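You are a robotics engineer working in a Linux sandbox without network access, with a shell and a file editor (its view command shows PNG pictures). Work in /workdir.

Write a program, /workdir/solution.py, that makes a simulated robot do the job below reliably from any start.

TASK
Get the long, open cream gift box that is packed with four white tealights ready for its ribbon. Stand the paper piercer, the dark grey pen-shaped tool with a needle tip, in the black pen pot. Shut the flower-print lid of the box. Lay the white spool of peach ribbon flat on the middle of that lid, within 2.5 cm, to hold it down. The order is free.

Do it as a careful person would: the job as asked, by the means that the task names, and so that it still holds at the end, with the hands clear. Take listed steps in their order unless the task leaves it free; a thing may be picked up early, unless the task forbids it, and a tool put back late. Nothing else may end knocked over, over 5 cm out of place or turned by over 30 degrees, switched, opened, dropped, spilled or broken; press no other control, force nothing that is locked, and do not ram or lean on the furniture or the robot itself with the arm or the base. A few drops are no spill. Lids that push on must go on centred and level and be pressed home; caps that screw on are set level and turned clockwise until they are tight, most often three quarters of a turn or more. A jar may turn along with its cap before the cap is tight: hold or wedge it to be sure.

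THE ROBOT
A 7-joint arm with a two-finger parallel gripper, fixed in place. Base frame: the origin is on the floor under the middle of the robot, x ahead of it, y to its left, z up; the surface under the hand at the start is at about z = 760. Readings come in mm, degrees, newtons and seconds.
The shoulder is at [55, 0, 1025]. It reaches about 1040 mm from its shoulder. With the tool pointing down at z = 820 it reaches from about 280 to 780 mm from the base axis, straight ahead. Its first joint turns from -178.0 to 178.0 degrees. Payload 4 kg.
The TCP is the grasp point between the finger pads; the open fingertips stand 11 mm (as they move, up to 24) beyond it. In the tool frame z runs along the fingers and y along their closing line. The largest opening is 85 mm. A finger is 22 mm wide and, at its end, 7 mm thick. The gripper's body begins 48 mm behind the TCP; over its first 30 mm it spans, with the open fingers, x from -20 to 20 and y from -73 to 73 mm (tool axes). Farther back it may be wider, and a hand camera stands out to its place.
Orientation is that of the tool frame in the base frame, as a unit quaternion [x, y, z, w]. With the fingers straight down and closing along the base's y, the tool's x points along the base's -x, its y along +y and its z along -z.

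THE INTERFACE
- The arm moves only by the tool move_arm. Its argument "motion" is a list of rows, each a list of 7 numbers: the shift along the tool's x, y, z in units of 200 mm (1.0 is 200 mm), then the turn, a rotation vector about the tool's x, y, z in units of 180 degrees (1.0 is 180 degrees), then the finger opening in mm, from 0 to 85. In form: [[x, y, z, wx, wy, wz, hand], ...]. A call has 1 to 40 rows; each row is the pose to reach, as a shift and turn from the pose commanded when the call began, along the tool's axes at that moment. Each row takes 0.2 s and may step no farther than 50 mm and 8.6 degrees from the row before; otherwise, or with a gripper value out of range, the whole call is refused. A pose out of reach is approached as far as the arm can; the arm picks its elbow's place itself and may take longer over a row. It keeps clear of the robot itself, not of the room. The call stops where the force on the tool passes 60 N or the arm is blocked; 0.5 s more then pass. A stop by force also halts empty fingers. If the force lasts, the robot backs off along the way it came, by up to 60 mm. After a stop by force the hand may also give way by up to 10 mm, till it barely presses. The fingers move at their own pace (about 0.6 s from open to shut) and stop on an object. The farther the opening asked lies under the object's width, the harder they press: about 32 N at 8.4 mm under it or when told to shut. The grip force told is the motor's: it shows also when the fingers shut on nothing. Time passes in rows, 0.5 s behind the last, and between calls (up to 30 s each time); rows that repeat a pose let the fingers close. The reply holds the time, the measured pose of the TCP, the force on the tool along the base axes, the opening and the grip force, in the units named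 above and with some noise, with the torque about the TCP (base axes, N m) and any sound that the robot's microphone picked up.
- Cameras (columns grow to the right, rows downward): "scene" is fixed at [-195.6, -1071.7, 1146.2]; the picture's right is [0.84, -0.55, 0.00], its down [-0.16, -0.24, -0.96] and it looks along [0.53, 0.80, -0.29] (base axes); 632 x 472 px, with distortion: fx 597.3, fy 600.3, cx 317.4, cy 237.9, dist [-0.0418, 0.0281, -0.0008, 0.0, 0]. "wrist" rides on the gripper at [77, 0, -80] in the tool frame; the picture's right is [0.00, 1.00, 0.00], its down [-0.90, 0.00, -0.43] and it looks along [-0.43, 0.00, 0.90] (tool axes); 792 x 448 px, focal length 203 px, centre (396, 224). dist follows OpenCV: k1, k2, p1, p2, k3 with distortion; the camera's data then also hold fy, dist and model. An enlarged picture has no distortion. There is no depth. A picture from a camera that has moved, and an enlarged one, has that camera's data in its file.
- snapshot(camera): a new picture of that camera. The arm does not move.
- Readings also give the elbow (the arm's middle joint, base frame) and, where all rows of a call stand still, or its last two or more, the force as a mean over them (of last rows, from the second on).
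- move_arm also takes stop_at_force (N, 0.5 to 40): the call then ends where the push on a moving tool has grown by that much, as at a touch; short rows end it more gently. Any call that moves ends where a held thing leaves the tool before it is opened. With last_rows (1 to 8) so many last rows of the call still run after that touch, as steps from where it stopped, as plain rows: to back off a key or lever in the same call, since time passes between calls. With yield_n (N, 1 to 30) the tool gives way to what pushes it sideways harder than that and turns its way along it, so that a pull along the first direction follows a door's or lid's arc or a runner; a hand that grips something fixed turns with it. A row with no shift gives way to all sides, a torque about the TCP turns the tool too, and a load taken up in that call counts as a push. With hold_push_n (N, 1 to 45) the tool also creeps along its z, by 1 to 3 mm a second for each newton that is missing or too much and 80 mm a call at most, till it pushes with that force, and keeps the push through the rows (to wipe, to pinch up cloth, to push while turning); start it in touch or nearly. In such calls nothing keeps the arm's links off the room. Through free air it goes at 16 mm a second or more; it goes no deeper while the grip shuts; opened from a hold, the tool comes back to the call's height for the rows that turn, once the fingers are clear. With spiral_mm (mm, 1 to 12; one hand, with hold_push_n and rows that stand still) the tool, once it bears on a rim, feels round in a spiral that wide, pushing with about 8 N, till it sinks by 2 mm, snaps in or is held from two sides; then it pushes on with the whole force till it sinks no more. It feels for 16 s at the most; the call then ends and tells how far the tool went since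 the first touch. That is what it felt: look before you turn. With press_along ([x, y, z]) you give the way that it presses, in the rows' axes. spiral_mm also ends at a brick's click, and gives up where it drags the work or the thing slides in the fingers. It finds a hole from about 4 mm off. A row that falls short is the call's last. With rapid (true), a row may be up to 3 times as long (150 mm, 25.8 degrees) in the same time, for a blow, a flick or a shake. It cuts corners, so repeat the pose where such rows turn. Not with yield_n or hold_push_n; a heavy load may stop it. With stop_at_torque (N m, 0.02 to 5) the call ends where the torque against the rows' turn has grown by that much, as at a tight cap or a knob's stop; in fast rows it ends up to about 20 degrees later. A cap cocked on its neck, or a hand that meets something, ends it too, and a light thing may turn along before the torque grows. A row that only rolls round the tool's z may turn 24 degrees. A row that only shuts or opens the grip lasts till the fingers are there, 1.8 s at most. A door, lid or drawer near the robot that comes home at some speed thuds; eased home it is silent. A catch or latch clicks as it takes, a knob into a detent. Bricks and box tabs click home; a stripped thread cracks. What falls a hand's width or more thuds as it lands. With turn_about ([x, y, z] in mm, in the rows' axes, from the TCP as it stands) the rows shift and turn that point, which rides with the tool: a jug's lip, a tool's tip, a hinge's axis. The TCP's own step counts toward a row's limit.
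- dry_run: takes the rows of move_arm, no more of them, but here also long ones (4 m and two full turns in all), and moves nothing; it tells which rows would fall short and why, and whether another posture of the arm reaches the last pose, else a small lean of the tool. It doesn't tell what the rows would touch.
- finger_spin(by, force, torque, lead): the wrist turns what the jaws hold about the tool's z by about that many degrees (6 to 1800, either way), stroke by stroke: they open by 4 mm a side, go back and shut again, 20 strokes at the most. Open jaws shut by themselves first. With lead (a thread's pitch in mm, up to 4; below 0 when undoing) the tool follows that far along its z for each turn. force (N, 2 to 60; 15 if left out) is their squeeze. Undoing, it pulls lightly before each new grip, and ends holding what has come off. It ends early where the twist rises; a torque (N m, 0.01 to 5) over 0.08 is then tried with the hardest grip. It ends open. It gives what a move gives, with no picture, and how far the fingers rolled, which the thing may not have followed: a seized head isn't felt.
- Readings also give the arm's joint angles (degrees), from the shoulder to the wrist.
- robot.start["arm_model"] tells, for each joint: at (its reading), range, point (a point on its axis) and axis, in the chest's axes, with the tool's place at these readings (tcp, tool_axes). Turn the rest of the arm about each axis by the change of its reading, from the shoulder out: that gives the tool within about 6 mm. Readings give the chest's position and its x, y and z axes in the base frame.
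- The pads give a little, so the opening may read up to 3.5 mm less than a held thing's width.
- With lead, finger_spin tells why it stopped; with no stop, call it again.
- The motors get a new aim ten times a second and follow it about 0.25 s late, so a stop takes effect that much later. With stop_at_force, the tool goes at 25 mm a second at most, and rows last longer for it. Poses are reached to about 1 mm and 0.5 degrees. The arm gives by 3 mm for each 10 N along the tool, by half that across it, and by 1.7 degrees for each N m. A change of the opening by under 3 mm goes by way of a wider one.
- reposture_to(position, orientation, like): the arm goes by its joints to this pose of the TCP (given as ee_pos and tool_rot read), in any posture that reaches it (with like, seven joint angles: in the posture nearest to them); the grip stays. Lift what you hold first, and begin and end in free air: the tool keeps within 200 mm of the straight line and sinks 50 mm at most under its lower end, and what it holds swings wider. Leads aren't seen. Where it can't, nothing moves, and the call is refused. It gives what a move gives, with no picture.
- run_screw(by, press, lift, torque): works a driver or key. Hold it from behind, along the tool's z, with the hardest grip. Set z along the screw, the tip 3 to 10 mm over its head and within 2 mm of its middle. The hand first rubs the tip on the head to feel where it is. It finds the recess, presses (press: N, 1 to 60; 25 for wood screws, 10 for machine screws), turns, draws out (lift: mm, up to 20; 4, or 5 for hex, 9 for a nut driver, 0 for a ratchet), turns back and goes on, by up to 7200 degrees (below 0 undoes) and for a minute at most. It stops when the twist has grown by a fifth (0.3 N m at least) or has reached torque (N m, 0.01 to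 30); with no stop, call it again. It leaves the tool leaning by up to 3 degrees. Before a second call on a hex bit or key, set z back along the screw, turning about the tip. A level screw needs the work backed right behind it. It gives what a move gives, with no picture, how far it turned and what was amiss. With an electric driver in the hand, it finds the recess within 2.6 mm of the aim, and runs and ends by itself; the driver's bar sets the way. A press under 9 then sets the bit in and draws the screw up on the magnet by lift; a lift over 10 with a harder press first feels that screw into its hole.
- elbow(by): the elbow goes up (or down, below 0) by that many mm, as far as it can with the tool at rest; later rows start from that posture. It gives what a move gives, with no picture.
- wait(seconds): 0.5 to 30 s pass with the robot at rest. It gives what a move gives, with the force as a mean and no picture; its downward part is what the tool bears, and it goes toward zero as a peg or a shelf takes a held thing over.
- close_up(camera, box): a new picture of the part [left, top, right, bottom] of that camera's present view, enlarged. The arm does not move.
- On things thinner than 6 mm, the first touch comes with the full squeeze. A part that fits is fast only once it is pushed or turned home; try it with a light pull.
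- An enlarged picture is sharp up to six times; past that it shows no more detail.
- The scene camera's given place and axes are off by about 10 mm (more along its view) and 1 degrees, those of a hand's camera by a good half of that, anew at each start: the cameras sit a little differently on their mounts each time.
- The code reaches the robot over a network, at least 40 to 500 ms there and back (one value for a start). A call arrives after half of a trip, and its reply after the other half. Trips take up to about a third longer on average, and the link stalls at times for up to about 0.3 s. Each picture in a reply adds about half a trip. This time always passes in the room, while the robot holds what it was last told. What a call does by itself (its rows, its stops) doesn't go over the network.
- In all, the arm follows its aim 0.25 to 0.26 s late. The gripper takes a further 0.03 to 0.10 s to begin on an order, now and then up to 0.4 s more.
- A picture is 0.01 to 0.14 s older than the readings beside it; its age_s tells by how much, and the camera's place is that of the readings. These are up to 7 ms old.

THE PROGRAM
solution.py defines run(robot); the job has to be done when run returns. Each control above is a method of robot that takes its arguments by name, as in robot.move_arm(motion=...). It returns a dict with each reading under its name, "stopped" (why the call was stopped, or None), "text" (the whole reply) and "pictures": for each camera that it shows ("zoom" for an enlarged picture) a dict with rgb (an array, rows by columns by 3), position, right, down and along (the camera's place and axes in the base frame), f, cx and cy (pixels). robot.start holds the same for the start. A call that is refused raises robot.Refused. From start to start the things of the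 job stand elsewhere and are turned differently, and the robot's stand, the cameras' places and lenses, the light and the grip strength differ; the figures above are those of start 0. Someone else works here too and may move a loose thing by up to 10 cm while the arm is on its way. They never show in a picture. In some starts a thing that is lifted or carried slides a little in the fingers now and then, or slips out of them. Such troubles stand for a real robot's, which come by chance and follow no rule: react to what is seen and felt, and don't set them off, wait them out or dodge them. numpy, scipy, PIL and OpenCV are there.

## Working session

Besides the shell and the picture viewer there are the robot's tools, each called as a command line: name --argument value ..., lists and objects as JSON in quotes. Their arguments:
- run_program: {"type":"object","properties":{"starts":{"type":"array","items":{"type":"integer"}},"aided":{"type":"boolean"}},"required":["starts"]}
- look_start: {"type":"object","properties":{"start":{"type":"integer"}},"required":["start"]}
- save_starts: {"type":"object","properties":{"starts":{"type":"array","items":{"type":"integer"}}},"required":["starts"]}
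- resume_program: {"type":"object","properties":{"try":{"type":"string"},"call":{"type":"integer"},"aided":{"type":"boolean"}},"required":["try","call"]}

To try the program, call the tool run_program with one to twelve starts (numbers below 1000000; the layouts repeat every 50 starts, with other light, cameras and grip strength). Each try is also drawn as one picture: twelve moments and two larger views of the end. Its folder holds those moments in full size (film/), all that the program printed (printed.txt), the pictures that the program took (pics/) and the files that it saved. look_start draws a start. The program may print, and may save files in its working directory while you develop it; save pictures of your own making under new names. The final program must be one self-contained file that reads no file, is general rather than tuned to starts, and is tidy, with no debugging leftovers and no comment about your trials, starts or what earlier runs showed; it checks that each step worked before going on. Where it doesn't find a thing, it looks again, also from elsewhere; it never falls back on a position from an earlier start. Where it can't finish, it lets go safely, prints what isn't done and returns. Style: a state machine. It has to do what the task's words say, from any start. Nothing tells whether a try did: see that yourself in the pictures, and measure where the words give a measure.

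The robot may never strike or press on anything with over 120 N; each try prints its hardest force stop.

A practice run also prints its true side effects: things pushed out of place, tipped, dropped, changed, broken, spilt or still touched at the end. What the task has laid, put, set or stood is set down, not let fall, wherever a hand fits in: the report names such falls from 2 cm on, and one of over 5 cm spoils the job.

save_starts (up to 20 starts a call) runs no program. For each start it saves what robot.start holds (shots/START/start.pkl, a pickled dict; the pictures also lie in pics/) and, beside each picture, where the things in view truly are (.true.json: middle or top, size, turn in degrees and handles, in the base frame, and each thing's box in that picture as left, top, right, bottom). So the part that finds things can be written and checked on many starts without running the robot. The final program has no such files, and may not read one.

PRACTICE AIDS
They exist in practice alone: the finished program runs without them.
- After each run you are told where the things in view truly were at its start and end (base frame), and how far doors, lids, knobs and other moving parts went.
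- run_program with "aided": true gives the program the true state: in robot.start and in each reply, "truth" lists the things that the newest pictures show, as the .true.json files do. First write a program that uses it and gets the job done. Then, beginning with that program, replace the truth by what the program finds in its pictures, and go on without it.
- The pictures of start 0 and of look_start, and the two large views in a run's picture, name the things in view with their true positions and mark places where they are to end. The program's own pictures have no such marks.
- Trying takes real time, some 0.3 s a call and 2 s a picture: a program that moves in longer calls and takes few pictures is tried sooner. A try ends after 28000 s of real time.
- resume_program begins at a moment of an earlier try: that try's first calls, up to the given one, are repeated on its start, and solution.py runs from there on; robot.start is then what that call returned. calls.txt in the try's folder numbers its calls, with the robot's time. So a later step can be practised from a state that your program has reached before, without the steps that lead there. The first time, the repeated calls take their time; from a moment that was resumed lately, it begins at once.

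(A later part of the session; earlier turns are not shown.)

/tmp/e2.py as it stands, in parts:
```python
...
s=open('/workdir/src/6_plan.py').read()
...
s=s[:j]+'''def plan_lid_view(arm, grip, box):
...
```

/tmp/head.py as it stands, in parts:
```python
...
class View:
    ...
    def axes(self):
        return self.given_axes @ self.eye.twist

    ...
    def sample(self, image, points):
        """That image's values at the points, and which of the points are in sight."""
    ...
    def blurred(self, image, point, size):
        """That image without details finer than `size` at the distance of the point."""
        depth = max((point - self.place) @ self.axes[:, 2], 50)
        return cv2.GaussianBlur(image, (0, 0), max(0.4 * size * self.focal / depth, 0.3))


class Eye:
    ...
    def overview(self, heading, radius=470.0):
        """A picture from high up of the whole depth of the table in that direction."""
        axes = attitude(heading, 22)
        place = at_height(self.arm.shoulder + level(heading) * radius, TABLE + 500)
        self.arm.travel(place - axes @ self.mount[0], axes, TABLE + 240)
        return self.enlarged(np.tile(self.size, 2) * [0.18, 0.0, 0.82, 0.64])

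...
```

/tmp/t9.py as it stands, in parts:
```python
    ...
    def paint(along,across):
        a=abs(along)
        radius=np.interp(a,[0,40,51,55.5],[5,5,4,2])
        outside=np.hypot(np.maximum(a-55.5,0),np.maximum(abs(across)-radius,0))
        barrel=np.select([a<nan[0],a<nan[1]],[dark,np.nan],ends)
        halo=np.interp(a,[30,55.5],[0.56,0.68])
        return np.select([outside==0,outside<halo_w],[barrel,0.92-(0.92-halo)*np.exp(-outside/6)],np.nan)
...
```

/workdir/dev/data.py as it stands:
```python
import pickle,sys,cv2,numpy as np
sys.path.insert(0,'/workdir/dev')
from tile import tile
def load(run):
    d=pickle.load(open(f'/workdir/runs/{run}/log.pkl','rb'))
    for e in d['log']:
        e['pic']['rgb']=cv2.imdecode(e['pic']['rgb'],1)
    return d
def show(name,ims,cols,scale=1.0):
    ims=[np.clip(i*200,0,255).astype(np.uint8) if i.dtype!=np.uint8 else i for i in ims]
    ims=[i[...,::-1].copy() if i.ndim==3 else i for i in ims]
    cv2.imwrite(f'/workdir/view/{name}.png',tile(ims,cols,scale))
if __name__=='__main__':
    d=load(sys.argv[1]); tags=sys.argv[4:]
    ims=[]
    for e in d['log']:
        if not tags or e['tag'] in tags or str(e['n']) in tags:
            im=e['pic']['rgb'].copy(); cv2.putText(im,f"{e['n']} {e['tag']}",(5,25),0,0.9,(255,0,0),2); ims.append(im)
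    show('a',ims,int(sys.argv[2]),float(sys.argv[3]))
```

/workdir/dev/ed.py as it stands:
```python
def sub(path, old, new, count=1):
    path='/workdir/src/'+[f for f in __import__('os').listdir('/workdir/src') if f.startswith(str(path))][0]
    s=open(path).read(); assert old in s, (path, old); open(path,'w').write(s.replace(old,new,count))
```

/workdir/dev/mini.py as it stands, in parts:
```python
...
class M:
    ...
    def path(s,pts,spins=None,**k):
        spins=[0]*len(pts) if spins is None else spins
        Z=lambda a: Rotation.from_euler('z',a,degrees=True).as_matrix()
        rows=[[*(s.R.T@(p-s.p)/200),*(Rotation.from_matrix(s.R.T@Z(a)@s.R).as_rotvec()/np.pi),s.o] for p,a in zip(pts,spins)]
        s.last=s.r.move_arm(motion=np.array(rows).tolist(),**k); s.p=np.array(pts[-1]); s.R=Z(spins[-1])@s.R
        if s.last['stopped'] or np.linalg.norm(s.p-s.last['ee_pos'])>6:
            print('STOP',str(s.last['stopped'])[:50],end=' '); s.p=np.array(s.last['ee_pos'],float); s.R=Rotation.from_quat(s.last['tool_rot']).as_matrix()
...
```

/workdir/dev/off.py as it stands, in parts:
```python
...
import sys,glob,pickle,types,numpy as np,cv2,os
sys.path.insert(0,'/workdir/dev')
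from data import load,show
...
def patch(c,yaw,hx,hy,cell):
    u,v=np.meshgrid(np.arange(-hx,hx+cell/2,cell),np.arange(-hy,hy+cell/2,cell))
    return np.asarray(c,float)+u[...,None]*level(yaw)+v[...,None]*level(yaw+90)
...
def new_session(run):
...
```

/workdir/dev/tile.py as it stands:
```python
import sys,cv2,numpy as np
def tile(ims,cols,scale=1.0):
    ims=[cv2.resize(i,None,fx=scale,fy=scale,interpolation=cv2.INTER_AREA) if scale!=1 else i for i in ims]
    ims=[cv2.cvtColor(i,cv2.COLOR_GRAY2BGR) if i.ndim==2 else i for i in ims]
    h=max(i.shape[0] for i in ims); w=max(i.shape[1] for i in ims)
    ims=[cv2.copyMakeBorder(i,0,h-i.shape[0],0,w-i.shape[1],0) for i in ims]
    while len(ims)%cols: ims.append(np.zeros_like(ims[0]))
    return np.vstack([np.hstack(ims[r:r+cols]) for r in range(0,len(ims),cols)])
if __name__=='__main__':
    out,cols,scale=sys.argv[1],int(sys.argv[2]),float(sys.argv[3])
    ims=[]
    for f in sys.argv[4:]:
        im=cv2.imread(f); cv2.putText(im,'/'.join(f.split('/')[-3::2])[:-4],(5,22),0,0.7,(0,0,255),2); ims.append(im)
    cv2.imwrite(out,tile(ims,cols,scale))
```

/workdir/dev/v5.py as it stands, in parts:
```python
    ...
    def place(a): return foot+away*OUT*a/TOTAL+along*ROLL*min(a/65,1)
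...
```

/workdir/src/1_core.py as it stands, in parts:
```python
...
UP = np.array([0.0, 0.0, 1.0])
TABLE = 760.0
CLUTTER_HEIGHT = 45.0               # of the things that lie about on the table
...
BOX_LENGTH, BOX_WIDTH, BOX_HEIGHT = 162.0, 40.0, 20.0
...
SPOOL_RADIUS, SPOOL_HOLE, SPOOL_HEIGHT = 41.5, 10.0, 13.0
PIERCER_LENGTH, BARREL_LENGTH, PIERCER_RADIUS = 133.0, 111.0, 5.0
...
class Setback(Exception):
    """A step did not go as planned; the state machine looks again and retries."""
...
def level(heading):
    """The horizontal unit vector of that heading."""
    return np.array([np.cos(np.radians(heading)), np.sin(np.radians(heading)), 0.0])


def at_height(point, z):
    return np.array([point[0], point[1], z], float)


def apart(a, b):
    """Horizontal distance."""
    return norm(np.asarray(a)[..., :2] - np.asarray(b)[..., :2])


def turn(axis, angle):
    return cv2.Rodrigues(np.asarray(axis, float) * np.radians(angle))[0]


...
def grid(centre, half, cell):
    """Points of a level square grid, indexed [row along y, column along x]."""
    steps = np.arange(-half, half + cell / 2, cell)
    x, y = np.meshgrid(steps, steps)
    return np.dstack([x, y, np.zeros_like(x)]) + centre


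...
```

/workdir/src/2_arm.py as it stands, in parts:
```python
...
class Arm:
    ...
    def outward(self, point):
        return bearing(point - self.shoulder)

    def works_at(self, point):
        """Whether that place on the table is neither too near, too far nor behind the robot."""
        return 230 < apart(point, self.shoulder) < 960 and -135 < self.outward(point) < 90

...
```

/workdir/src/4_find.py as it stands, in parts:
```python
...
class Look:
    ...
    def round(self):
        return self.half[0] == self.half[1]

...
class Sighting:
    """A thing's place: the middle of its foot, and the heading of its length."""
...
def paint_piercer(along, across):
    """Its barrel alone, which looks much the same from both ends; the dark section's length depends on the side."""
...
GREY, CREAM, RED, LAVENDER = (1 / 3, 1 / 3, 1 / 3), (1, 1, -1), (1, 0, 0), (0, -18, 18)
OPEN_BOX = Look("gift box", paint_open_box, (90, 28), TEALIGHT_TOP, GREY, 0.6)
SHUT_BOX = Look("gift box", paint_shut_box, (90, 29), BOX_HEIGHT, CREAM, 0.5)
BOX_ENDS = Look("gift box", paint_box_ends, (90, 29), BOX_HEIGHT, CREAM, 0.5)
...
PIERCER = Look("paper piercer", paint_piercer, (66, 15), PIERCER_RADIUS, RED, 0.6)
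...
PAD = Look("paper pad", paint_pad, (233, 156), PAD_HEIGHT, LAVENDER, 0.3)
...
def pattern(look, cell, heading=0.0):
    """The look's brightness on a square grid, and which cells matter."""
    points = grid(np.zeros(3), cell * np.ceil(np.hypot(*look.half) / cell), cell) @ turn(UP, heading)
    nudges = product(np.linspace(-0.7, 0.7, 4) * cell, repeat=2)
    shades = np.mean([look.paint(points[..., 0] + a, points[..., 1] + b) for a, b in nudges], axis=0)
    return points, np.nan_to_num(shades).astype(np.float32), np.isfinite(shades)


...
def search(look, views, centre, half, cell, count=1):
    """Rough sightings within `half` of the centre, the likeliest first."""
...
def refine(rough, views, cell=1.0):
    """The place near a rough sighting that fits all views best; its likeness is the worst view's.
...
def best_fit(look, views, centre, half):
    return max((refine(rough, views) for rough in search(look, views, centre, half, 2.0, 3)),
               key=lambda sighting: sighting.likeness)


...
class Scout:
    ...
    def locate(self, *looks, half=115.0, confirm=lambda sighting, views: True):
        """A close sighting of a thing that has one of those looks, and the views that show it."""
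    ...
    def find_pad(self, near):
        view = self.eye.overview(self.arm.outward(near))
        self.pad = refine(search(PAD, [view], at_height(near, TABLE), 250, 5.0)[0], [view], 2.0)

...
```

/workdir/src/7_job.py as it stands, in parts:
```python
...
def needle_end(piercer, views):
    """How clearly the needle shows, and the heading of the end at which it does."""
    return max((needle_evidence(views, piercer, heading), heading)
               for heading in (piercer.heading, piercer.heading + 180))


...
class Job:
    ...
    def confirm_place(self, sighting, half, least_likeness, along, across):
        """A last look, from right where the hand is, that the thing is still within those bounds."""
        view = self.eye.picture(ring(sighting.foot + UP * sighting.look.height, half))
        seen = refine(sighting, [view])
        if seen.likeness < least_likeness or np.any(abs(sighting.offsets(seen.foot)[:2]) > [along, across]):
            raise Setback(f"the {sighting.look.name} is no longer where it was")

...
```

View /workdir/view/a.png

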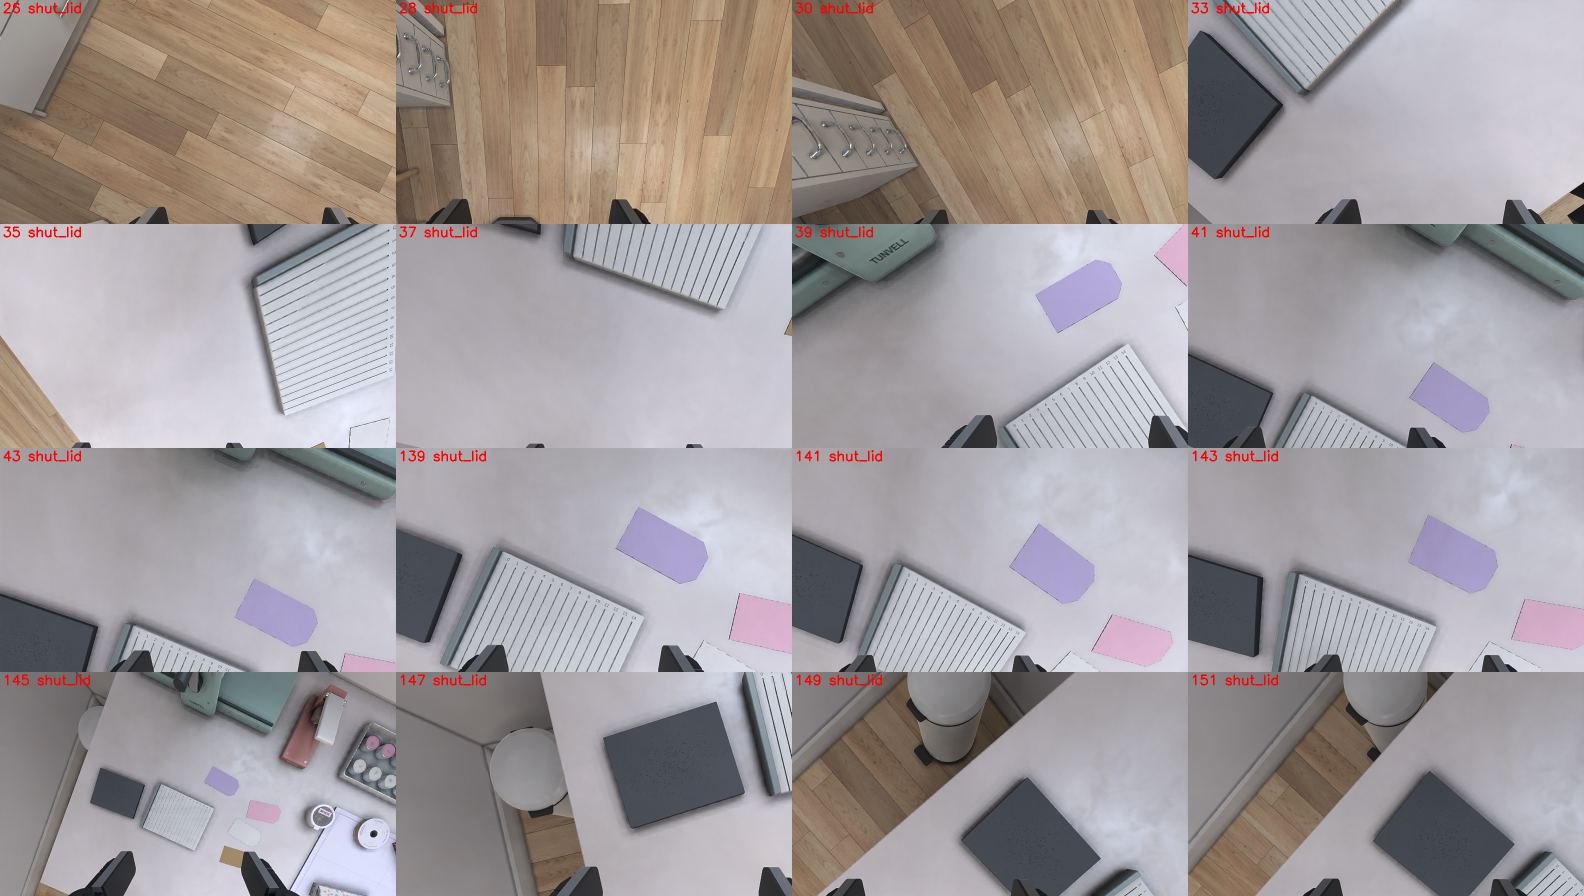

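```bash
cd /workdir && awk '/-- shift_piercer/{f=1} f' runs/040_start25/trace.txt | grep -v -e 'pic$' | cut -c1-150 | head -48; grep -h -A1 'w 0.0' runs/040_start{13,25,26}/trace.txt >/dev/null; grep -h -B0 -A3 'lid_evidence' runs/040_start{13,25,26}/trace.txt | grep refine
```

```text
-- shift_piercer 
      plan_top_grip [[395.6, -718.2, 791.4] ..] 0.0s
      plan_staging <paper piercer/piercer [362.9, -402.4, 760.0] h210.0 L0.00> 0.4s
66 move 7 t 154.8 [397.2, -718.1, 835.4] F [-1.0, -0.4, -0.4] w 24.8 [-54, 76, 48, 16, -33, 78, -44] 
      refine <paper piercer/piercer [396.7, -714.7, 765.0] h72.3 L0.93> 0.0s
68 move 7 t 157.3 [396.3, -717.9, 799.8] F [0.9, -0.3, -0.7] w 24.8 [-52, 78, 48, 21, -33, 73, -43] 
69 move 7 t 159.5 [395.4, -718.3, 791.4] F [0.9, 0.3, 1.5] w 24.8 [-52, 78, 48, 22, -33, 72, -43] stopped in row 7: the force on the tool changed by a
70 move 3 t 161.1 [395.4, -718.4, 791.7] F [0.3, 0.3, 2.6] w 10.4 [-52, 78, 48, 22, -33, 72, -43] 
71 move 24 t 166.7 [363.1, -401.4, 805.2] F [0.7, -0.7, -0.2] w 10.4 [-72, 44, -11, 94, -18, 45, 107] 
72 move 11 t 169.3 [363.3, -401.5, 786.8] F [-0.2, -0.3, 0.7] w 10.4 [-72, 46, -11, 94, -18, 43, 108] stopped in row 10: the force on the tool changed
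73 move 3 t 170.9 [363.3, -401.5, 786.8] F [0.0, 0.1, -0.3] w 24.5 [-72, 46, -11, 94, -18, 43, 108] 
74 move 8 t 173.2 [364.0, -401.5, 837.2] F [0.3, 0.6, 0.0] w 24.5 [-72, 41, -11, 93, -17, 49, 105] 
-- find_piercer 
75 move 26 t 179.2 [370.4, -316.5, 871.5] F [0.0, -0.1, 0.5] w 85.5 [4, 45, 65, 104, -32, 55, -62] 
77 move 17 t 183.7 [334.4, -342.4, 884.8] F [-0.9, 0.2, -0.1] w 85.5 [-32, 28, 28, 105, -19, 50, 41] 
79 move 7 t 186.2 [325.9, -355.9, 885.4] F [0.1, 1.1, 0.4] w 85.5 [-24, 32, 42, 104, -25, 52, 0] 
      search [<paper piercer/piercer [368.9, -396.4, 760.0] h40.0 L0.62> <paper piercer/piercer [408.9, -478.4, 760.0] h35.0 L0.54> <paper piercer/pie
      refine <paper piercer/piercer [361.0, -401.4, 757.4] h30.3 L0.88> 0.1s
      refine <paper piercer/piercer [404.8, -484.6, 754.9] h44.8 L0.47> 0.1s
      refine <paper piercer/piercer [360.9, -401.4, 757.4] h30.3 L0.88> 0.1s
      needle_end [0.113 210.281] 0.0s
      needle_end [0.113 210.281] 0.0s
-- take_piercer 
81 move 22 t 192.4 [404.5, -376.3, 824.7] F [-0.4, -0.1, -0.9] w 24.1 [5, 88, 79, 66, -23, 85, -98] 
      refine <paper piercer/piercer [359.7, -402.4, 760.0] h210.1 L0.92> 0.0s
83 move 7 t 195.1 [402.2, -377.3, 791.6] F [-0.4, -0.1, 0.4] w 24.1 [4, 90, 77, 65, -24, 84, -100] 
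84 move 7 t 197.1 [403.5, -376.6, 781.3] F [1.1, 0.3, 0.5] w 24.1 [4, 91, 76, 64, -24, 84, -101] stopped in row 6: the force on the tool changed by as
85 move 3 t 198.6 [403.6, -376.5, 781.5] F [0.6, -0.1, 0.9] w 10.4 [4, 91, 76, 64, -24, 84, -101] 
      slip_mark 55 0.0s
87 move 12 t 202.1 [403.0, -376.9, 902.4] F [0.0, -0.1, -1.5] w 10.4 [-13, 48, 66, 87, -45, 74, -66] 
      slip_mark 54 0.0s
89 move 24 t 207.8 [219.4, -551.9, 1075.7] F [-1.1, 0.0, 0.9] w 0.1 [-52, 41, 69, 65, -57, 97, -88] stopped in row 24: the held thing left the tool; t
!! SETBACK what was held slipped out
-- recover 
90 move 3 t 209.3 [221.4, -551.3, 1075.6] F [-0.6, 0.1, 0.0] w 24.1 [-52, 41, 69, 65, -57, 97, -88] 
91 move 8 t 211.7 [221.7, -550.6, 1126.2] F [-0.3, -0.2, 0.2] w 24.1 [-55, 39, 68, 56, -57, 103, -94] 
92 move 22 t 216.8 [187.3, -431.7, 1070.0] F [-0.3, 0.1, 0.5] w 84.9 [-35, 15, 50, 91, -14, 70, 14] 
93 repo 0 t 220.1 [185.8, -432.5, 1070.0] F [0.5, 0.1, -0.5] w 84.9 [-75, 12, 0, 89, 0, 69, 0] 
-- measure_pot 
-- find_piercer 
94 move 13 t 223.4 [256.5, -475.3, 875.0] F [0.0, -0.6, -0.7] w 84.9 [-48, 38, 18, 88, 4, 55, -94] 
96 move 12 t 226.9 [265.1, -482.9, 879.8] F [-0.1, 1.1, -0.5] w 84.9 [-68, 34, -3, 93, 7, 46, -30] 
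98 move 8 t 229.7 [201.2, -495.9, 928.7] F [-0.9, 1.3, 0.6] w 84.9 [-76, 33, -3, 84, 3, 61, -26] 
      search [<paper piercer/piercer [289.4, -593.9, 763.0] h55.0 L0.51> <paper piercer/piercer [189.4, -617.9, 763.0] h35.0 L0.23> <paper piercer/pie
      refine <paper piercer/piercer [297.0, -589.5, 756.3] h45.9 L0.36> 0.1s
      refine <paper piercer/piercer [205.6, -601.6, 777.9] h37.3 L0.37> 0.1s
      refine <paper piercer/piercer [198.5, -571.3, 791.5] h44.5 L0.33> 0.1s
100 move 6 t 232.6 [190.7, -429.9, 1073.3] F [0.7, 0.3, -0.2] w 84.9 [-80, 5, -7, 99, 1, 55, -2] 
      refine <gift box/open_box [337.9, -497.9, 765.0] h55.7 L0.00> 0.0s
      refine <gift box/open_box [373.9, -602.8, 765.0] h55.7 L0.00> 0.0s
      refine <gift box/open_box [373.5, -532.0, 765.0] h55.7 L0.00> 0.0s
```

```bash
cd /workdir && awk '/slipped out/{f=1} f' runs/040_start25/trace.txt | grep -E 'refine|SETB' | awk '{print}' | grep -E '\[3[3-9][0-9]\.[0-9], -5' | cut -c1-100 | sort | uniq -c | sort -rn | head; OMP_NUM_THREADS=1 python dev/data.py 040_start25 3 0.66 95 97 99 101 103 105
```

```text
      1       refine <paper piercer/piercer [384.5, -502.5, 756.5] h40.0 L0.40> 0.1s
      1       refine <paper piercer/piercer [381.5, -505.7, 754.4] h41.8 L0.38> 0.1s
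      1       refine <paper piercer/piercer [381.4, -505.6, 754.7] h41.7 L0.38> 0.1s
      1       refine <paper piercer/piercer [336.1, -547.7, 760.2] h47.5 L0.29> 0.1s
      1       refine <paper piercer/piercer [335.1, -548.7, 759.4] h48.1 L0.28> 0.1s
```

View /workdir/view/a.png

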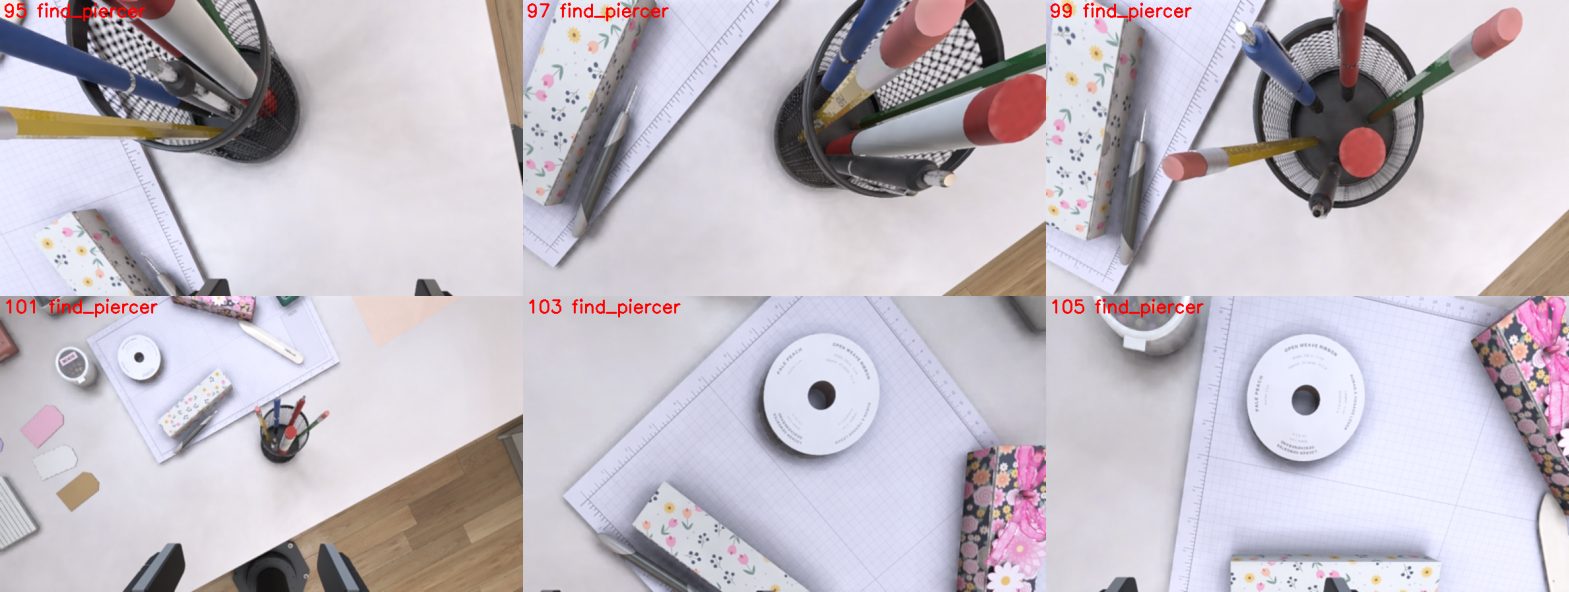

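```bash
cd /workdir && cat > /tmp/p3.py <<'E'
import sys; sys.path.insert(0,'/workdir/dev')
from off import *
d,arm,eye,views=new_session('040_start25')
true=Sighting(PIERCER,np.array([362,-555,765.])+level(60)*-11,60)
for e in d['log']:
    if e['tag']=='find_piercer' and e['n']>93 and e['n']<400:
        v=views(e['n'])[0]
        if v.sample(v.grey,true.foot+np.outer([-55,0,70],level(60)))[1].all():
            f=refine(true,[v]); print(e['n'],v.place.round(),'%.2f'%f.likeness,f.foot.round(),'%.3f'%needle_end(f,[v])[0],end=' || ')
vs=views(97,99); f=refine(true,vs); print('\n',f.foot,f.heading,f.likeness,needle_end(f,vs))
ims=[]
for n in (97,99,101,103):
    v=views(n)[0]; c,s=v.sample(v.colour,patch(true.foot+UP*5,60,100,45,0.5)); ims.append(c*s[...,None])
show('a',ims,2,1.6)
E
OMP_NUM_THREADS=1 python /tmp/p3.py
```

```text
97 [ 258. -549.  976.] 0.52 [ 365. -544.  765.] 0.001 || 99 [ 184. -570. 1018.] 0.54 [ 364. -545.  765.] -0.000 || 101 [ 196. -474. 1182.] 0.50 [ 372. -547.  765.] 0.017 || 117 [-119. -434. 1261.] 0.67 [ 364. -540.  765.] -0.011 || 119 [ 162. -459. 1258.] 0.52 [ 373. -547.  765.] 0.002 || 121 [ 406. -316. 1260.] 0.59 [ 367. -547.  765.] 0.023 || 123 [ 525.  -61. 1260.] 0.64 [ 367. -549.  765.] 0.001 || 151 [ 258. -546.  978.] 0.52 [ 364. -545.  765.] -0.003 || 153 [ 184. -570. 1018.] 0.54 [ 364. -545.  765.] -0.006 || 155 [ 196. -474. 1182.] 0.55 [ 366. -535.  765.] -0.014 || 173 [  18. -469. 1260.] 0.61 [ 366. -539.  765.] -0.027 || 175 [ 295. -406. 1258.] 0.55 [ 366. -547.  765.] 0.018 || 177 [ 485. -197. 1260.] 0.63 [ 367. -550.  765.] 0.008 || 208 [ 258. -548.  977.] 0.53 [ 364. -545.  765.] 0.005 || 210 [ 184. -569. 1018.] 0.56 [ 364. -545.  765.] -0.001 || 212 [ 196. -473. 1182.] 0.52 [ 373. -547.  765.] 0.018 || 230 [  19. -466. 1260.] 0.62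 [ 366. -537.  765.] 0.022 || 232 [ 293. -406. 1257.] 0.57 [ 367. -546.  765.] 0.014 || 234 [ 485. -198. 1258.] 0.63 [ 368. -548.  765.] -0.016 || 264 [ 259. -547.  979.] 0.52 [ 364. -545.  765.] 0.005 || 266 [ 183. -569. 1016.] 0.55 [ 363. -545.  765.] -0.007 || 268 [ 196. -474. 1182.] 0.52 [ 373. -547.  765.] 0.010 || 278 [ 426. -476.  978.] 0.66 [ 368. -548.  765.] -0.038 || 280 [ 362. -520.  978.] 0.56 [ 369. -548.  765.] 0.000 || 286 [  19. -466. 1261.] 0.61 [ 366. -538.  765.] -0.002 || 288 [ 294. -405. 1261.] 0.55 [ 366. -547.  765.] 0.012 || 290 [ 485. -198. 1259.] 0.63 [ 368. -548.  765.] 0.004 || 320 [ 257. -547.  977.] 0.52 [ 364. -544.  765.] 0.003 || 322 [ 184. -569. 1019.] 0.53 [ 364. -545.  765.] -0.009 || 324 [ 198. -475. 1183.] 0.54 [ 367. -542.  765.] -0.001 || 342 [  18. -467. 1260.] 0.60 [ 365. -541.  765.] -0.015 || 344 [ 295. -407. 1261.] 0.51 [ 368. -542.  765.] 0.006 || 346 [ 485. -199. 1258.] 0.63 [ 366. -551.  765.] 0.013 || 376 [ 259. -547.  977.] 0.53 [ 364. -545.  765.] -0.007 || 378 [ 185. -568. 1018.] 0.56 [ 364. -545.  765.] 0.000 || 380 [ 194. -475. 1184.] 0.52 [ 367. -542.  765.] 0.008 || 390 [ 422. -485.  978.] 0.65 [ 368. -548.  765.] -0.047 || 392 [ 356. -527.  978.] 0.55 [ 369. -548.  765.] 0.000 || 398 [  19. -468. 1260.] 0.63 [ 365. -538.  765.] 0.005 || 
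 [ 372.27 -542.98  752.32] 52.698034373809165 0.5311235 (np.float32(-0.013226792), np.float64(232.69803437380915))
```

View /workdir/view/a.png

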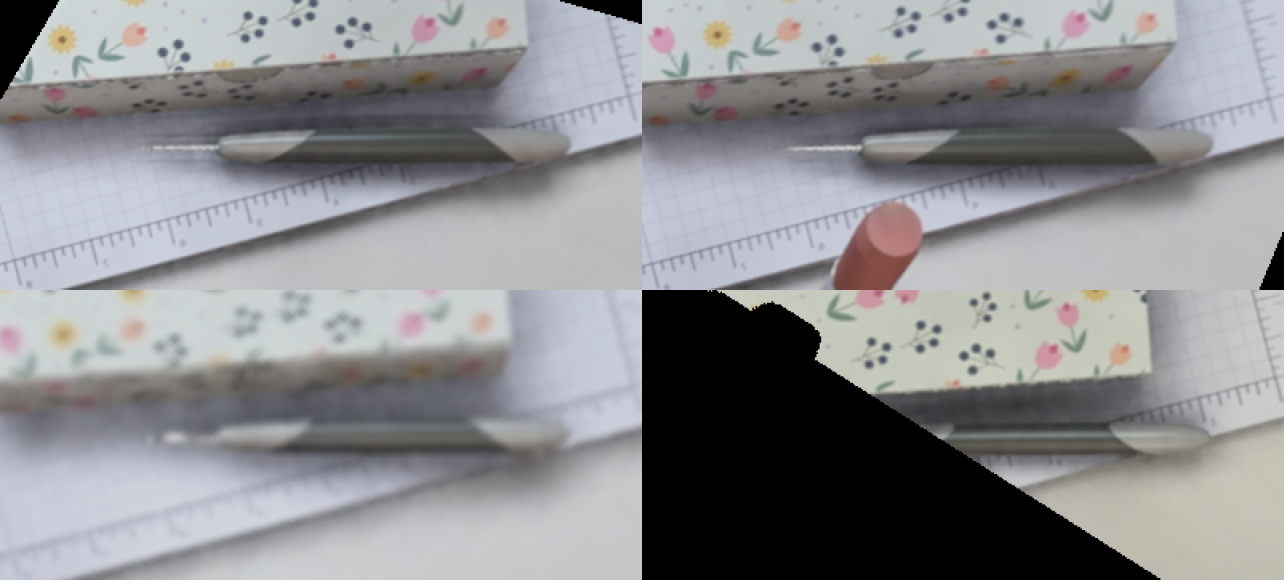

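```bash
cd /workdir && cat > /tmp/p4.py <<'E'
import sys; sys.path.insert(0,'/workdir/dev')
from off import *
import off
def paint_side(along,across): return np.where(across<PIERCER_RADIUS-1,paint_piercer(along,across),np.nan)
SIDE=replace(PIERCER,paint=paint_side)
def bar_fits(mode):
  def f(views, points, cell):
    centre = points.mean(axis=(0, 1))
    maps = [view.sample(view.blurred(view.colour, centre, cell), points) for view in views]
    witnesses = sum(seen for _, seen in maps)
    colour = sum(image * seen[..., None] for image, seen in maps) / np.float32(witnesses.clip(1)[..., None])
    grey, brightest = colour.mean(axis=2), colour.max(axis=2)
    in_sight = ndimage.binary_erosion(witnesses, iterations=round(20 / cell))
    for heading in np.arange(0.0, 180.0, 5.0):
        offsets = (grid(np.zeros(3), cell * np.ceil(54 / cell), cell) @ turn(UP, heading))[..., :2]
        def patch(image, middle, half):
            inside = np.all(abs(offsets - middle) < half, axis=2)
            return cv2.filter2D(image, -1, np.float32(inside / inside.sum()), borderType=cv2.BORDER_CONSTANT)
        fl=[patch(grey,(0,s*10),(21,3)) for s in (-1,1)]; en=[patch(grey,(s*47,0),(5,3)) for s in (-1,1)]
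        core=patch(brightest,(0,0),(21,3.5))
        if mode==0: sc=np.min(fl+en,axis=0)-core
        if mode==1: sc=np.min([np.mean(fl,axis=0),*en],axis=0)-core
        if mode==2:
            core=np.max([patch(brightest,(s*14,0),(8,3.5)) for s in (-1,0,1)],axis=0)
            sc=np.min([np.mean(fl,axis=0),*en],axis=0).clip(None,0.7)-core
        if mode==3:
            cs=[patch(brightest,(s*14,0),(8,3.5)) for s in (-1,0,1)]
            sc=np.min([np.mean(fl,axis=0),*en],axis=0).clip(None,0.7)-np.max(cs,axis=0)-(0.3-np.min(cs,axis=0)).clip(0)*2-0.5*(np.max(en,axis=0)-0.75).clip(0)
        yield heading, 2*sc*in_sight
  return f
if __name__=='__main__':
  d,arm,eye,views=new_session('040_start25')
  true=Sighting(PIERCER,np.array([362,-555,765.])+level(60)*11,60)
  for ns in ((97,99),(278,280),(390,392)):
    vs=views(*ns)
    for look,h in ((PIERCER,0),(SIDE,0),(SIDE,180)):
        f=refine(Sighting(look,true.foot+[2,-2,-2],57+h),vs); print(ns,look.paint.__name__,h,true.offsets(f.foot).round(1),'%.1f %.2f'%(f.heading,f.likeness),'%.3f %d'%needle_end(f,vs))
  for mode in range(4):
    off.dark_bar_fits=bar_fits(mode)
    for ns,c,h in (((101,),[221,-551,763],240),((117,119,121,123,125),[450,-400,763],600),((173,175,177),[450,-400,763],600)):
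        R=[s for s in search(PIERCER,views(*ns),np.array(c,float),h,2.5,60) if arm.works_at(s.foot)]
        r=[(i,round(float(s.likeness),2)) for i,s in enumerate(R) if apart(s.foot,true.foot)<30]
        print(mode,ns,r,'top %.2f'%R[0].likeness)
E
OMP_NUM_THREADS=1 python /tmp/p4.py
```

```text
(97, 99) paint_piercer 0 [  5.   -3.3 -13.5] 52.7 0.53 -0.016 232
(97, 99) paint_side 0 [ 0.   3.5 -4. ] 53.6 0.57 -0.009 233
(97, 99) paint_side 180 [-3.1  6.7  3.7] 242.7 0.80 0.144 242
(278, 280) paint_piercer 0 [ 0.3 -1.8 12. ] 65.1 0.57 -0.064 245
(278, 280) paint_side 0 [-6.2 -7.7 27.4] 55.7 0.74 0.013 55
(278, 280) paint_side 180 [ 2.5  3.1 -4.1] 241.9 0.85 0.090 241
(390, 392) paint_piercer 0 [ 0.3 -2.2 13.7] 65.4 0.56 -0.069 245
(390, 392) paint_side 0 [-8.7 -7.6 27.7] 55.7 0.75 0.007 55
(390, 392) paint_side 180 [ 3.1  3.  -3. ] 241.7 0.85 0.088 241
0 (101,) [] top 0.67
0 (117, 119, 121, 123, 125) [] top 0.63
0 (173, 175, 177) [] top 0.61
1 (101,) [(7, 0.4)] top 0.80
1 (117, 119, 121, 123, 125) [(10, 0.45)] top 0.70
1 (173, 175, 177) [(11, 0.41)] top 0.72
2 (101,) [(7, 0.35)] top 0.72
2 (117, 119, 121, 123, 125) [(3, 0.43)] top 0.53
2 (173, 175, 177) [(7, 0.4)] top 0.63
3 (101,) [(2, 0.35)] top 0.53
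3 (117, 119, 121, 123, 125) [(2, 0.43)] top 0.47
3 (173, 175, 177) [(1, 0.4)] top 0.47
```

```bash
cd /workdir && for r in runs/0{21,22,23,33,36,37,40}_start*; do echo -n "$(basename $r | sed s/_start/\\//): "; grep -h 'refine <paper pad' $r/trace.txt | head -3 | sed -E 's/.*\[([-0-9]+)\.[0-9], ([-0-9]+)\.[0-9], .* h([-0-9]+)\.. L(.*)>.*/\1,\2,\3 \4/' | tr '\n' '|'; echo; done; sed -n 1,32p runs/040_start28/trace.txt | grep -E 'search|refine' | cut -c1-200; OMP_NUM_THREADS=1 python dev/data.py 040_start28 3 0.66 4 6 8 10 18 155
```

```text
021/0: 370,-651,45 0.74|368,-650,44 0.78|
021/3: 723,-198,90 0.76|729,-196,89 0.43|
021/4: 334,-611,44 0.79|333,-612,44 0.80|
021/5: 333,-610,46 0.72|332,-609,46 0.72|342,-601,48 0.72|
022/13: 333,-618,44 0.64|332,-615,44 0.74|312,-628,45 0.83|
022/2: 768,-298,89 0.71|768,-297,89 0.72|
022/23: 672,-200,89 0.70|671,-200,89 0.76|671,-199,89 0.79|
022/7: 333,-685,44 0.76|333,-687,44 0.72|
022/8: 668,-198,89 0.76|669,-199,89 0.80|
022/9: 721,-295,90 0.74|720,-296,90 0.72|766,-259,90 0.71|
023/13: 
023/5: 
023/7: 
023/9: 
033/13: 334,-617,44 0.65|331,-615,45 0.76|
033/5: 332,-610,46 0.73|332,-609,46 0.75|
033/7: 332,-684,44 0.76|334,-688,44 0.70|
033/9: 720,-295,90 0.75|720,-296,90 0.75|
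036/13: 334,-617,44 0.67|333,-615,44 0.75|313,-614,47 0.76|
036/17: 298,-723,44 0.73|299,-723,44 0.70|
036/18: 672,-197,89 0.72|673,-197,89 0.71|
036/19: 669,-198,90 0.78|667,-199,89 0.81|
036/21: 719,-247,89 0.76|720,-247,89 0.75|
036/22: 720,-298,89 0.72|720,-298,89 0.74|
037/13: 334,-617,45 0.68|333,-615,44 0.75|
037/18: 671,-197,89 0.73|672,-197,89 0.74|
037/21: 720,-247,89 0.76|720,-248,89 0.76|
037/24: 671,-297,89 0.76|672,-298,89 0.75|
037/25: 368,-718,44 0.72|372,-720,44 0.51|
037/26: 367,-648,45 0.75|366,-647,44 0.78|
040/13: 333,-617,45 0.65|333,-615,44 0.78|
040/25: 367,-717,44 0.72|368,-719,44 0.60|
040/26: 368,-649,45 0.76|367,-648,45 0.77|
040/28: 671,-298,88 0.65|670,-297,88 0.76|700,-310,98 0.33|
      search [<gift box/open_box [604.6, -215.4, 763.0] h100.0 L0.73>] 1.4s
      search [<gift box/open_box [601.6, -218.4, 763.0] h100.0 L0.81>] 1.3s
      search [<gift box/open_box [595.6, -224.4, 763.0] h100.0 L0.66>] 1.3s
      search [<gift box/open_box [466.6, -443.4, 763.0] h10.0 L0.29>] 1.3s
      search [<paper pad/pad [673.6, -296.4, 760.0] h90.0 L0.54>] 0.4s
      refine <paper pad/pad [671.3, -298.2, 760.0] h88.2 L0.65> 0.1s
      search [<pen pot/pot_foot [367.1, -454.9, 763.0] h0.0 L0.63> <pen pot/pot_foot [997.1, 65.1, 763.0] h0.0 L0.56> <pen pot/pot_foot [982.1, -347.4, 763.0] h0.0 L0.48>] 0.4sgrep: runs/023_start13/trace.txt: No such file or directory
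grep: runs/023_start5/trace.txt: No such file or directory
grep: runs/023_start7/trace.txt: No such file or directory
grep: runs/023_start9/trace.txt: No such file or directory
```

View /workdir/view/a.png

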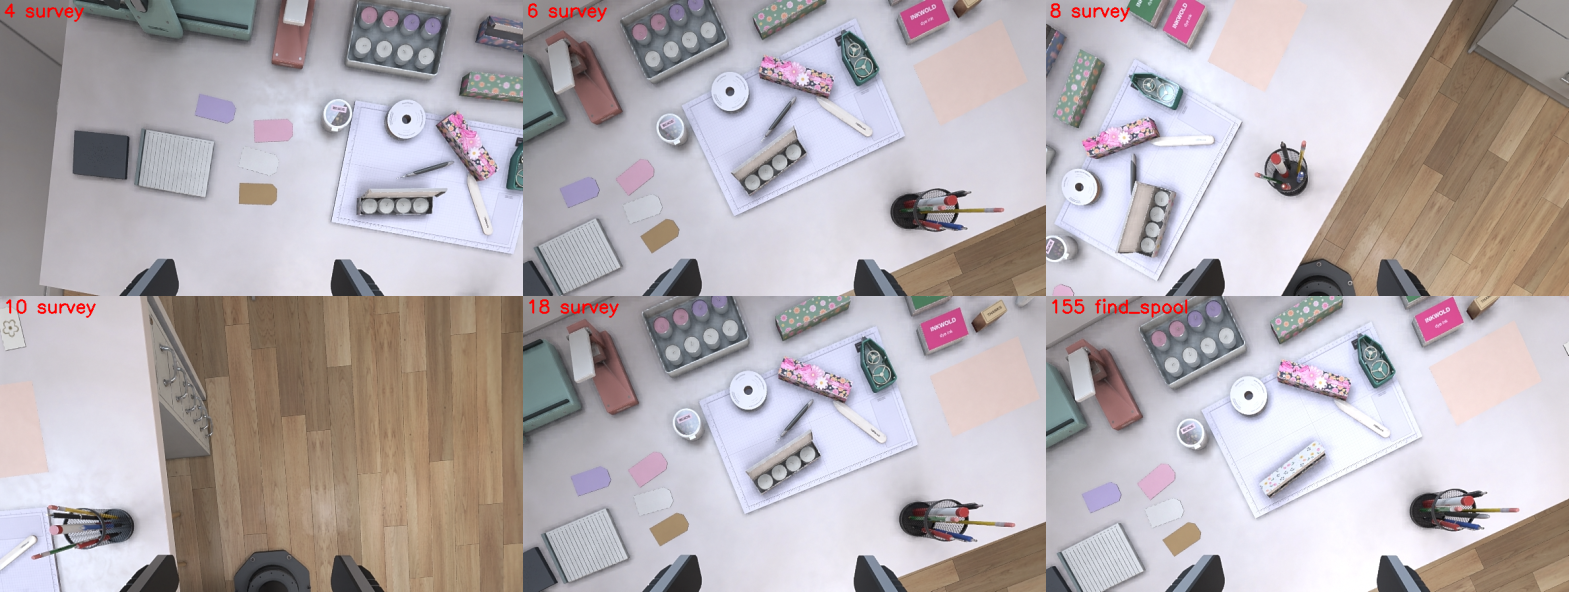

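```bash
cd /workdir && python - <<'E'
import sys; sys.path.insert(0,'dev')
from ed import sub
sub(7,'''        self.confirm_place(self.box, 110, -1, along=900, across=900)
''','')
sub(4,'''    """For each heading, how clearly a dark grey bar shows that has paler sides and, unlike a shadow, paler ends."""''',
'''    """For each heading, how clearly a dark grey bar shows that, unlike a shadow, has pale grey ends."""''')
sub(4,'''        around = [patch(grey, side * np.array(middle), half)
                  for side, (middle, half) in product((-1, 1), [((0, 10), (21, 3)), ((47, 0), (5, 3))])]
        yield heading, 2 * (np.min(around, axis=0) - patch(brightest, (0, 0), (21, 3.5))) * in_sight
''','''        core = np.array([patch(brightest, (along, 0), (8, 3.5)) for along in (-14, 0, 14)])
        ends = np.array([patch(grey, (along, 0), (5, 3)) for along in (-47, 47)])
        flanks = sum(patch(grey, (0, across), (21, 3)) for across in (-10, 10)) / 2
        contrast = np.minimum(ends.min(axis=0), flanks).clip(None, 0.7) - core.max(axis=0)
        too_black, too_white = (0.3 - core.min(axis=0)).clip(0), (ends.max(axis=0) - 0.75).clip(0)
        yield heading, (3 * contrast - 6 * too_black - 1.5 * too_white) * in_sight
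''')
sub(4,'''def refine(rough, views, cell=1.0):
    """The place near a rough sighting that fits all views best; its likeness is the worst view's.

    One view cannot tell the height, which then stays as it is.
    """
    look = rough.look
    points, shades, matters = pattern(look, cell)
    points, shades = points[matters] + UP * look.height, shades[matters]
''','''def fit_pattern(rough, views, cell, part=True):
    """The place near a rough sighting at which that part of its pattern fits all views best.

    The likeness is the worst view's. One view cannot tell the height, which then stays as it is.
    """
    look = rough.look
    points, shades, matters = pattern(look, cell)
    points, shades = points[matters & part] + UP * look.height, shades[matters & part]
''')
sub(4,'''def best_fit(look, views, centre, half):
    return max((refine(rough, views) for rough in search(look, views, centre, half, 2.0, 3)),
               key=lambda sighting: sighting.likeness)
''','''def refine(rough, views, cell=1.0):
    """The best fit near a rough sighting. The piercer may have one flank in a neighbour's shadow."""
    fits = [fit_pattern(rough, views, cell)]
    if rough.look is PIERCER:
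        across = pattern(PIERCER, cell)[0][..., 1]
        halves = [fit_pattern(rough, views, cell, side * across < PIERCER_RADIUS - 1) for side in (-1, 1)]
        fits += [replace(fit, likeness=fit.likeness - 0.15) for fit in halves]
    return max(fits, key=lambda fit: fit.likeness)


def close_sightings(looks, views, centre, half):
    """Fits that are good enough and lie on or just over the table, the best first."""
    fits = [refine(rough, views) for look in looks for rough in search(look, views, centre, half, 2.0, 3)]
    return sorted((fit for fit in fits
                   if fit.likeness >= fit.look.enough and -12 < fit.foot[2] - TABLE < CLUTTER_HEIGHT),
                  key=lambda fit: fit.look.enough - fit.likeness)
''')
sub(4,'''def ribbon_share(views, spool):
    """How much of the spool's top is covered by loose ribbon, which spoils its look."""
    points = grid(spool.foot + UP * SPOOL_HEIGHT, SPOOL_RADIUS, 1.5)
    on_top = apart(points, spool.foot) < SPOOL_RADIUS
    colours = [cv2.cvtColor(view.sample(view.colour, points)[0], cv2.COLOR_RGB2HSV)[on_top] for view in views]
    hue, saturation, value = np.vstack(colours).T
    return np.mean((abs(hue - 25) < 10) & (saturation > 0.2) & (value > 0.5))
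''','''def colours_at(views, points):
    """Hue, saturation and value of what the views show at those points."""
    colours = np.vstack([view.sample(view.colour, points)[0] for view in views])
    return cv2.cvtColor(colours[None], cv2.COLOR_RGB2HSV)[0].T


def ribbon_share(views, spool):
    """How much of the spool's top is covered by loose ribbon, which spoils its look."""
    points = grid(spool.foot + UP * SPOOL_HEIGHT, SPOOL_RADIUS, 1.5)
    hue, saturation, value = colours_at(views, points[apart(points, spool.foot) < SPOOL_RADIUS])
    return np.mean((abs(hue - 25) < 10) & (saturation > 0.2) & (value > 0.5))


def flower_share(views, box):
    """How much of the lid is printed in bright colours."""
    points = grid(box.foot + UP * BOX_HEIGHT, BOX_LENGTH / 2, 1.0)
    on_lid = np.all(abs(box.offsets(points)[..., :2]) < [BOX_LENGTH / 2 - 3, BOX_WIDTH / 2 - 3], axis=2)
    _, saturation, value = colours_at(views, points[on_lid])
    return np.mean((saturation > 0.25) & (value > 0.75))
''')
sub(4,'''        found = [sighting for look in looks for sighting in search(look.afar or look, views, centre, half, 2.5, 20)
                 if sighting.likeness > 0.6 * look.enough and self.arm.works_at(sighting.foot)]
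        found.sort(key=lambda s: -s.likeness * 0.75 ** sum(apart(s.foot, place) < 40 for place in self.misleads))
        return [sighting.foot for sighting in found[:count]]
''','''        for look in looks:
            found = [rough for rough in search(look.afar or look, views, centre, half, 2.5, 20)
                     if rough.likeness > 0.5 * look.enough and self.arm.works_at(rough.foot)]
            found.sort(key=lambda s: -s.likeness * 0.7 ** sum(apart(s.foot, place) < 40 for place in self.misleads))
            yield from (rough.foot for rough in found[:count])
''')
sub(4,'''                found = max((best_fit(look, views, place, 40) for look in looks),
                            key=lambda sighting: sighting.likeness - sighting.look.enough)
                if found.likeness >= found.look.enough and confirm(found, views):
                    self.places[found.look.name], self.misleads = found.foot, []
                    return found, views
''','''                for found in close_sightings(looks, views, place, 40):
                    if confirm(found, views):
                        self.places[found.look.name], self.misleads = found.foot, []
                        return found, views
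''')
sub(4,'''        view = self.eye.overview(self.arm.outward(near))
        self.pad = refine(search(PAD, [view], at_height(near, TABLE), 250, 5.0)[0], [view], 2.0)
''','''        """A bright picture washes out the pad's tint, so several may be needed."""
        fits = []
        for aside in (0, -8, 8, -16, 16):
            view = self.eye.overview(self.arm.outward(near) + aside)
            fits.append(refine(search(PAD, [view], at_height(near, TABLE), 250, 5.0)[0], [view], 2.0))
            if fits[-1].likeness > PAD.enough:
                break
        self.pad = max(fits, key=lambda fit: fit.likeness)
''')
sub(4,"PAD_HEIGHT, LAVENDER, 0.3)","PAD_HEIGHT, LAVENDER, 0.6)")
sub(7,'''def is_piercer(sighting, views):''','''def is_box(sighting, views):
    return sighting.look is OPEN_BOX or 0.015 < flower_share(views, sighting) < 0.25


def is_piercer(sighting, views):''')
sub(7,"box, views = self.scout.locate(OPEN_BOX, SHUT_BOX)","box, views = self.scout.locate(OPEN_BOX, SHUT_BOX, confirm=is_box)")
sub(7,'''        scout.find_pad(box.foot)
''','''        scout.places[OPEN_BOX.name] = box.foot
        scout.find_pad(box.foot)
''')
sub(7,'''        stray = best_fit(PIERCER, views, self.arm.pot, 110)
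        if is_piercer(stray, views):
            self.scout.places[PIERCER.name] = stray.foot
            raise Setback("the piercer lies outside the pot")
''','''        for stray in close_sightings([PIERCER], views, self.arm.pot, 110):
            if is_piercer(stray, views):
                self.scout.places[PIERCER.name] = stray.foot
                raise Setback("the piercer lies outside the pot")
''')
sub(7,'''        box = best_fit(BOX_ENDS, views, self.box.foot, 45)
        if box.likeness < BOX_ENDS.enough:
            raise Setback("the shut lid does not show under the spool")
        along, across, height = box.offsets(spool.foot)
''','''        boxes = close_sightings([BOX_ENDS], views, self.box.foot, 45)
        if not boxes:
            raise Setback("the shut lid does not show under the spool")
        along, across, height = boxes[0].offsets(spool.foot)
''')
E
cat > /tmp/p5.py <<'E'
import sys,glob,os,re; sys.path.insert(0,'/workdir/dev')
from off import *
runs=sorted(os.path.basename(os.path.dirname(f)) for f in glob.glob('/workdir/runs/*/log.pkl'))
runs=[r for r in runs if r[:3] in sys.argv[1].split(',')]
for run in runs:
    d,arm,eye,views=new_session(run)
    T=open(f'/workdir/runs/{run}/trace.txt').read()
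    m=[x for x in re.findall(r'refine <paper piercer/piercer \[(.*?)\] h(\S+) L(\S+)>',T) if float(x[2])>0.82]
    out=''
    if m:
        true=np.array(eval(m[0][0])); vs=views('survey')[:4]
        R=[s for s in search(PIERCER,vs,np.array([450,-400,763.]),600,2.5,20) if arm.works_at(s.foot)]
        out+=str([(i,round(float(s.likeness),2)) for i,s in enumerate(R) if apart(s.foot,true)<25])+' next %.2f'%max(s.likeness for s in R if apart(s.foot,true)>25)
    vs=views('check_lid')[:3]
    if vs:
        c=np.mean([v.place+v.axes[:,2]*(775-v.place[2])/v.axes[2,2] for v in vs],axis=0)
        out+=' '+str([('%.2f'%f.likeness,'%.3f'%flower_share(vs,f)) for f in close_sightings([SHUT_BOX],vs,at_height(c,763),40)])
    print(run,out,flush=True)
E
rm /tmp/p1?.txt; (OMP_NUM_THREADS=1 timeout 550 python /tmp/p5.py 021,022,033,018 > /tmp/p1a.txt 2>&1 &) ; OMP_NUM_THREADS=1 timeout 550 python /tmp/p5.py 036,037,040 > /tmp/p1b.txt 2>&1; sleep 15; cut -c1-330 /tmp/p1a.txt /tmp/p1b.txt
```

```text
018_start1 [] next 0.83 [('0.63', '0.057')]
018_start4 [(1, 0.63)] next 0.64 [('0.62', '0.054')]
021_start0 [] next 0.87 [('0.71', '0.074')]
021_start3 [(0, 0.9)] next 0.56 [('0.73', '0.074')]
021_start4 [(0, 0.68)] next 0.66 [('0.62', '0.053')]
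021_start5 [(0, 0.85)] next 0.65 [('0.62', '0.058')]
022_start13 [(0, 0.78)] next 0.67 [('0.74', '0.074')]
022_start2 [(1, 0.72)] next 0.98 [('0.72', '0.075')]
022_start23 [(0, 0.81)] next 0.65 [('0.79', '0.065')]
022_start7 [(0, 0.73)] next 0.72 [('0.72', '0.073')]
022_start8 [(0, 0.83)] next 0.63 [('0.71', '0.077')]
022_start9 [(1, 0.71)] next 0.81 [('0.73', '0.072')]
033_start13 [(0, 0.85)] next 0.62 [('0.63', '0.055')]
033_start5 [(0, 0.87)] next 0.69 [('0.62', '0.058')]
033_start7 [(1, 0.61)] next 0.71 [('0.71', '0.073')]
033_start9 [(1, 0.72)] next 0.82 [('0.72', '0.073')]
036_start13 [(0, 0.8)] next 0.69 [('0.74', '0.075')]
036_start17 [(0, 0.83)] next 0.74 [('0.71', '0.077')]
036_start18 [(1, 0.68)] next 0.70 [('0.76', '0.071')]
036_start19 [(0, 0.76)] next 0.65 [('0.71', '0.071')]
036_start21 [(0, 0.88)] next 0.62 [('0.70', '0.074')]
036_start22 [] next 0.80 [('0.73', '0.074')]
037_start13 [] next 0.85 [('0.74', '0.075')]
037_start18 [(1, 0.71)] next 0.71 [('0.77', '0.071')]
037_start21 [(0, 0.82)] next 0.62 [('0.71', '0.074')]
037_start24 [(0, 0.7)] next 0.67 [('0.76', '0.058')]
037_start25 [(1, 0.65)] next 0.76 [('0.74', '0.067')]
037_start26 [(1, 0.8)] next 0.82 [('0.69', '0.072')]
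040_start13 [(0, 0.85)] next 0.57 [('0.74', '0.075')]
040_start25 [(1, 0.64)] next 0.69 [('0.63', '0.050')]
040_start26 [(0, 0.8)] next 0.75 [('0.70', '0.073')]
040_start28 [(4, 0.42)] next 0.73
```

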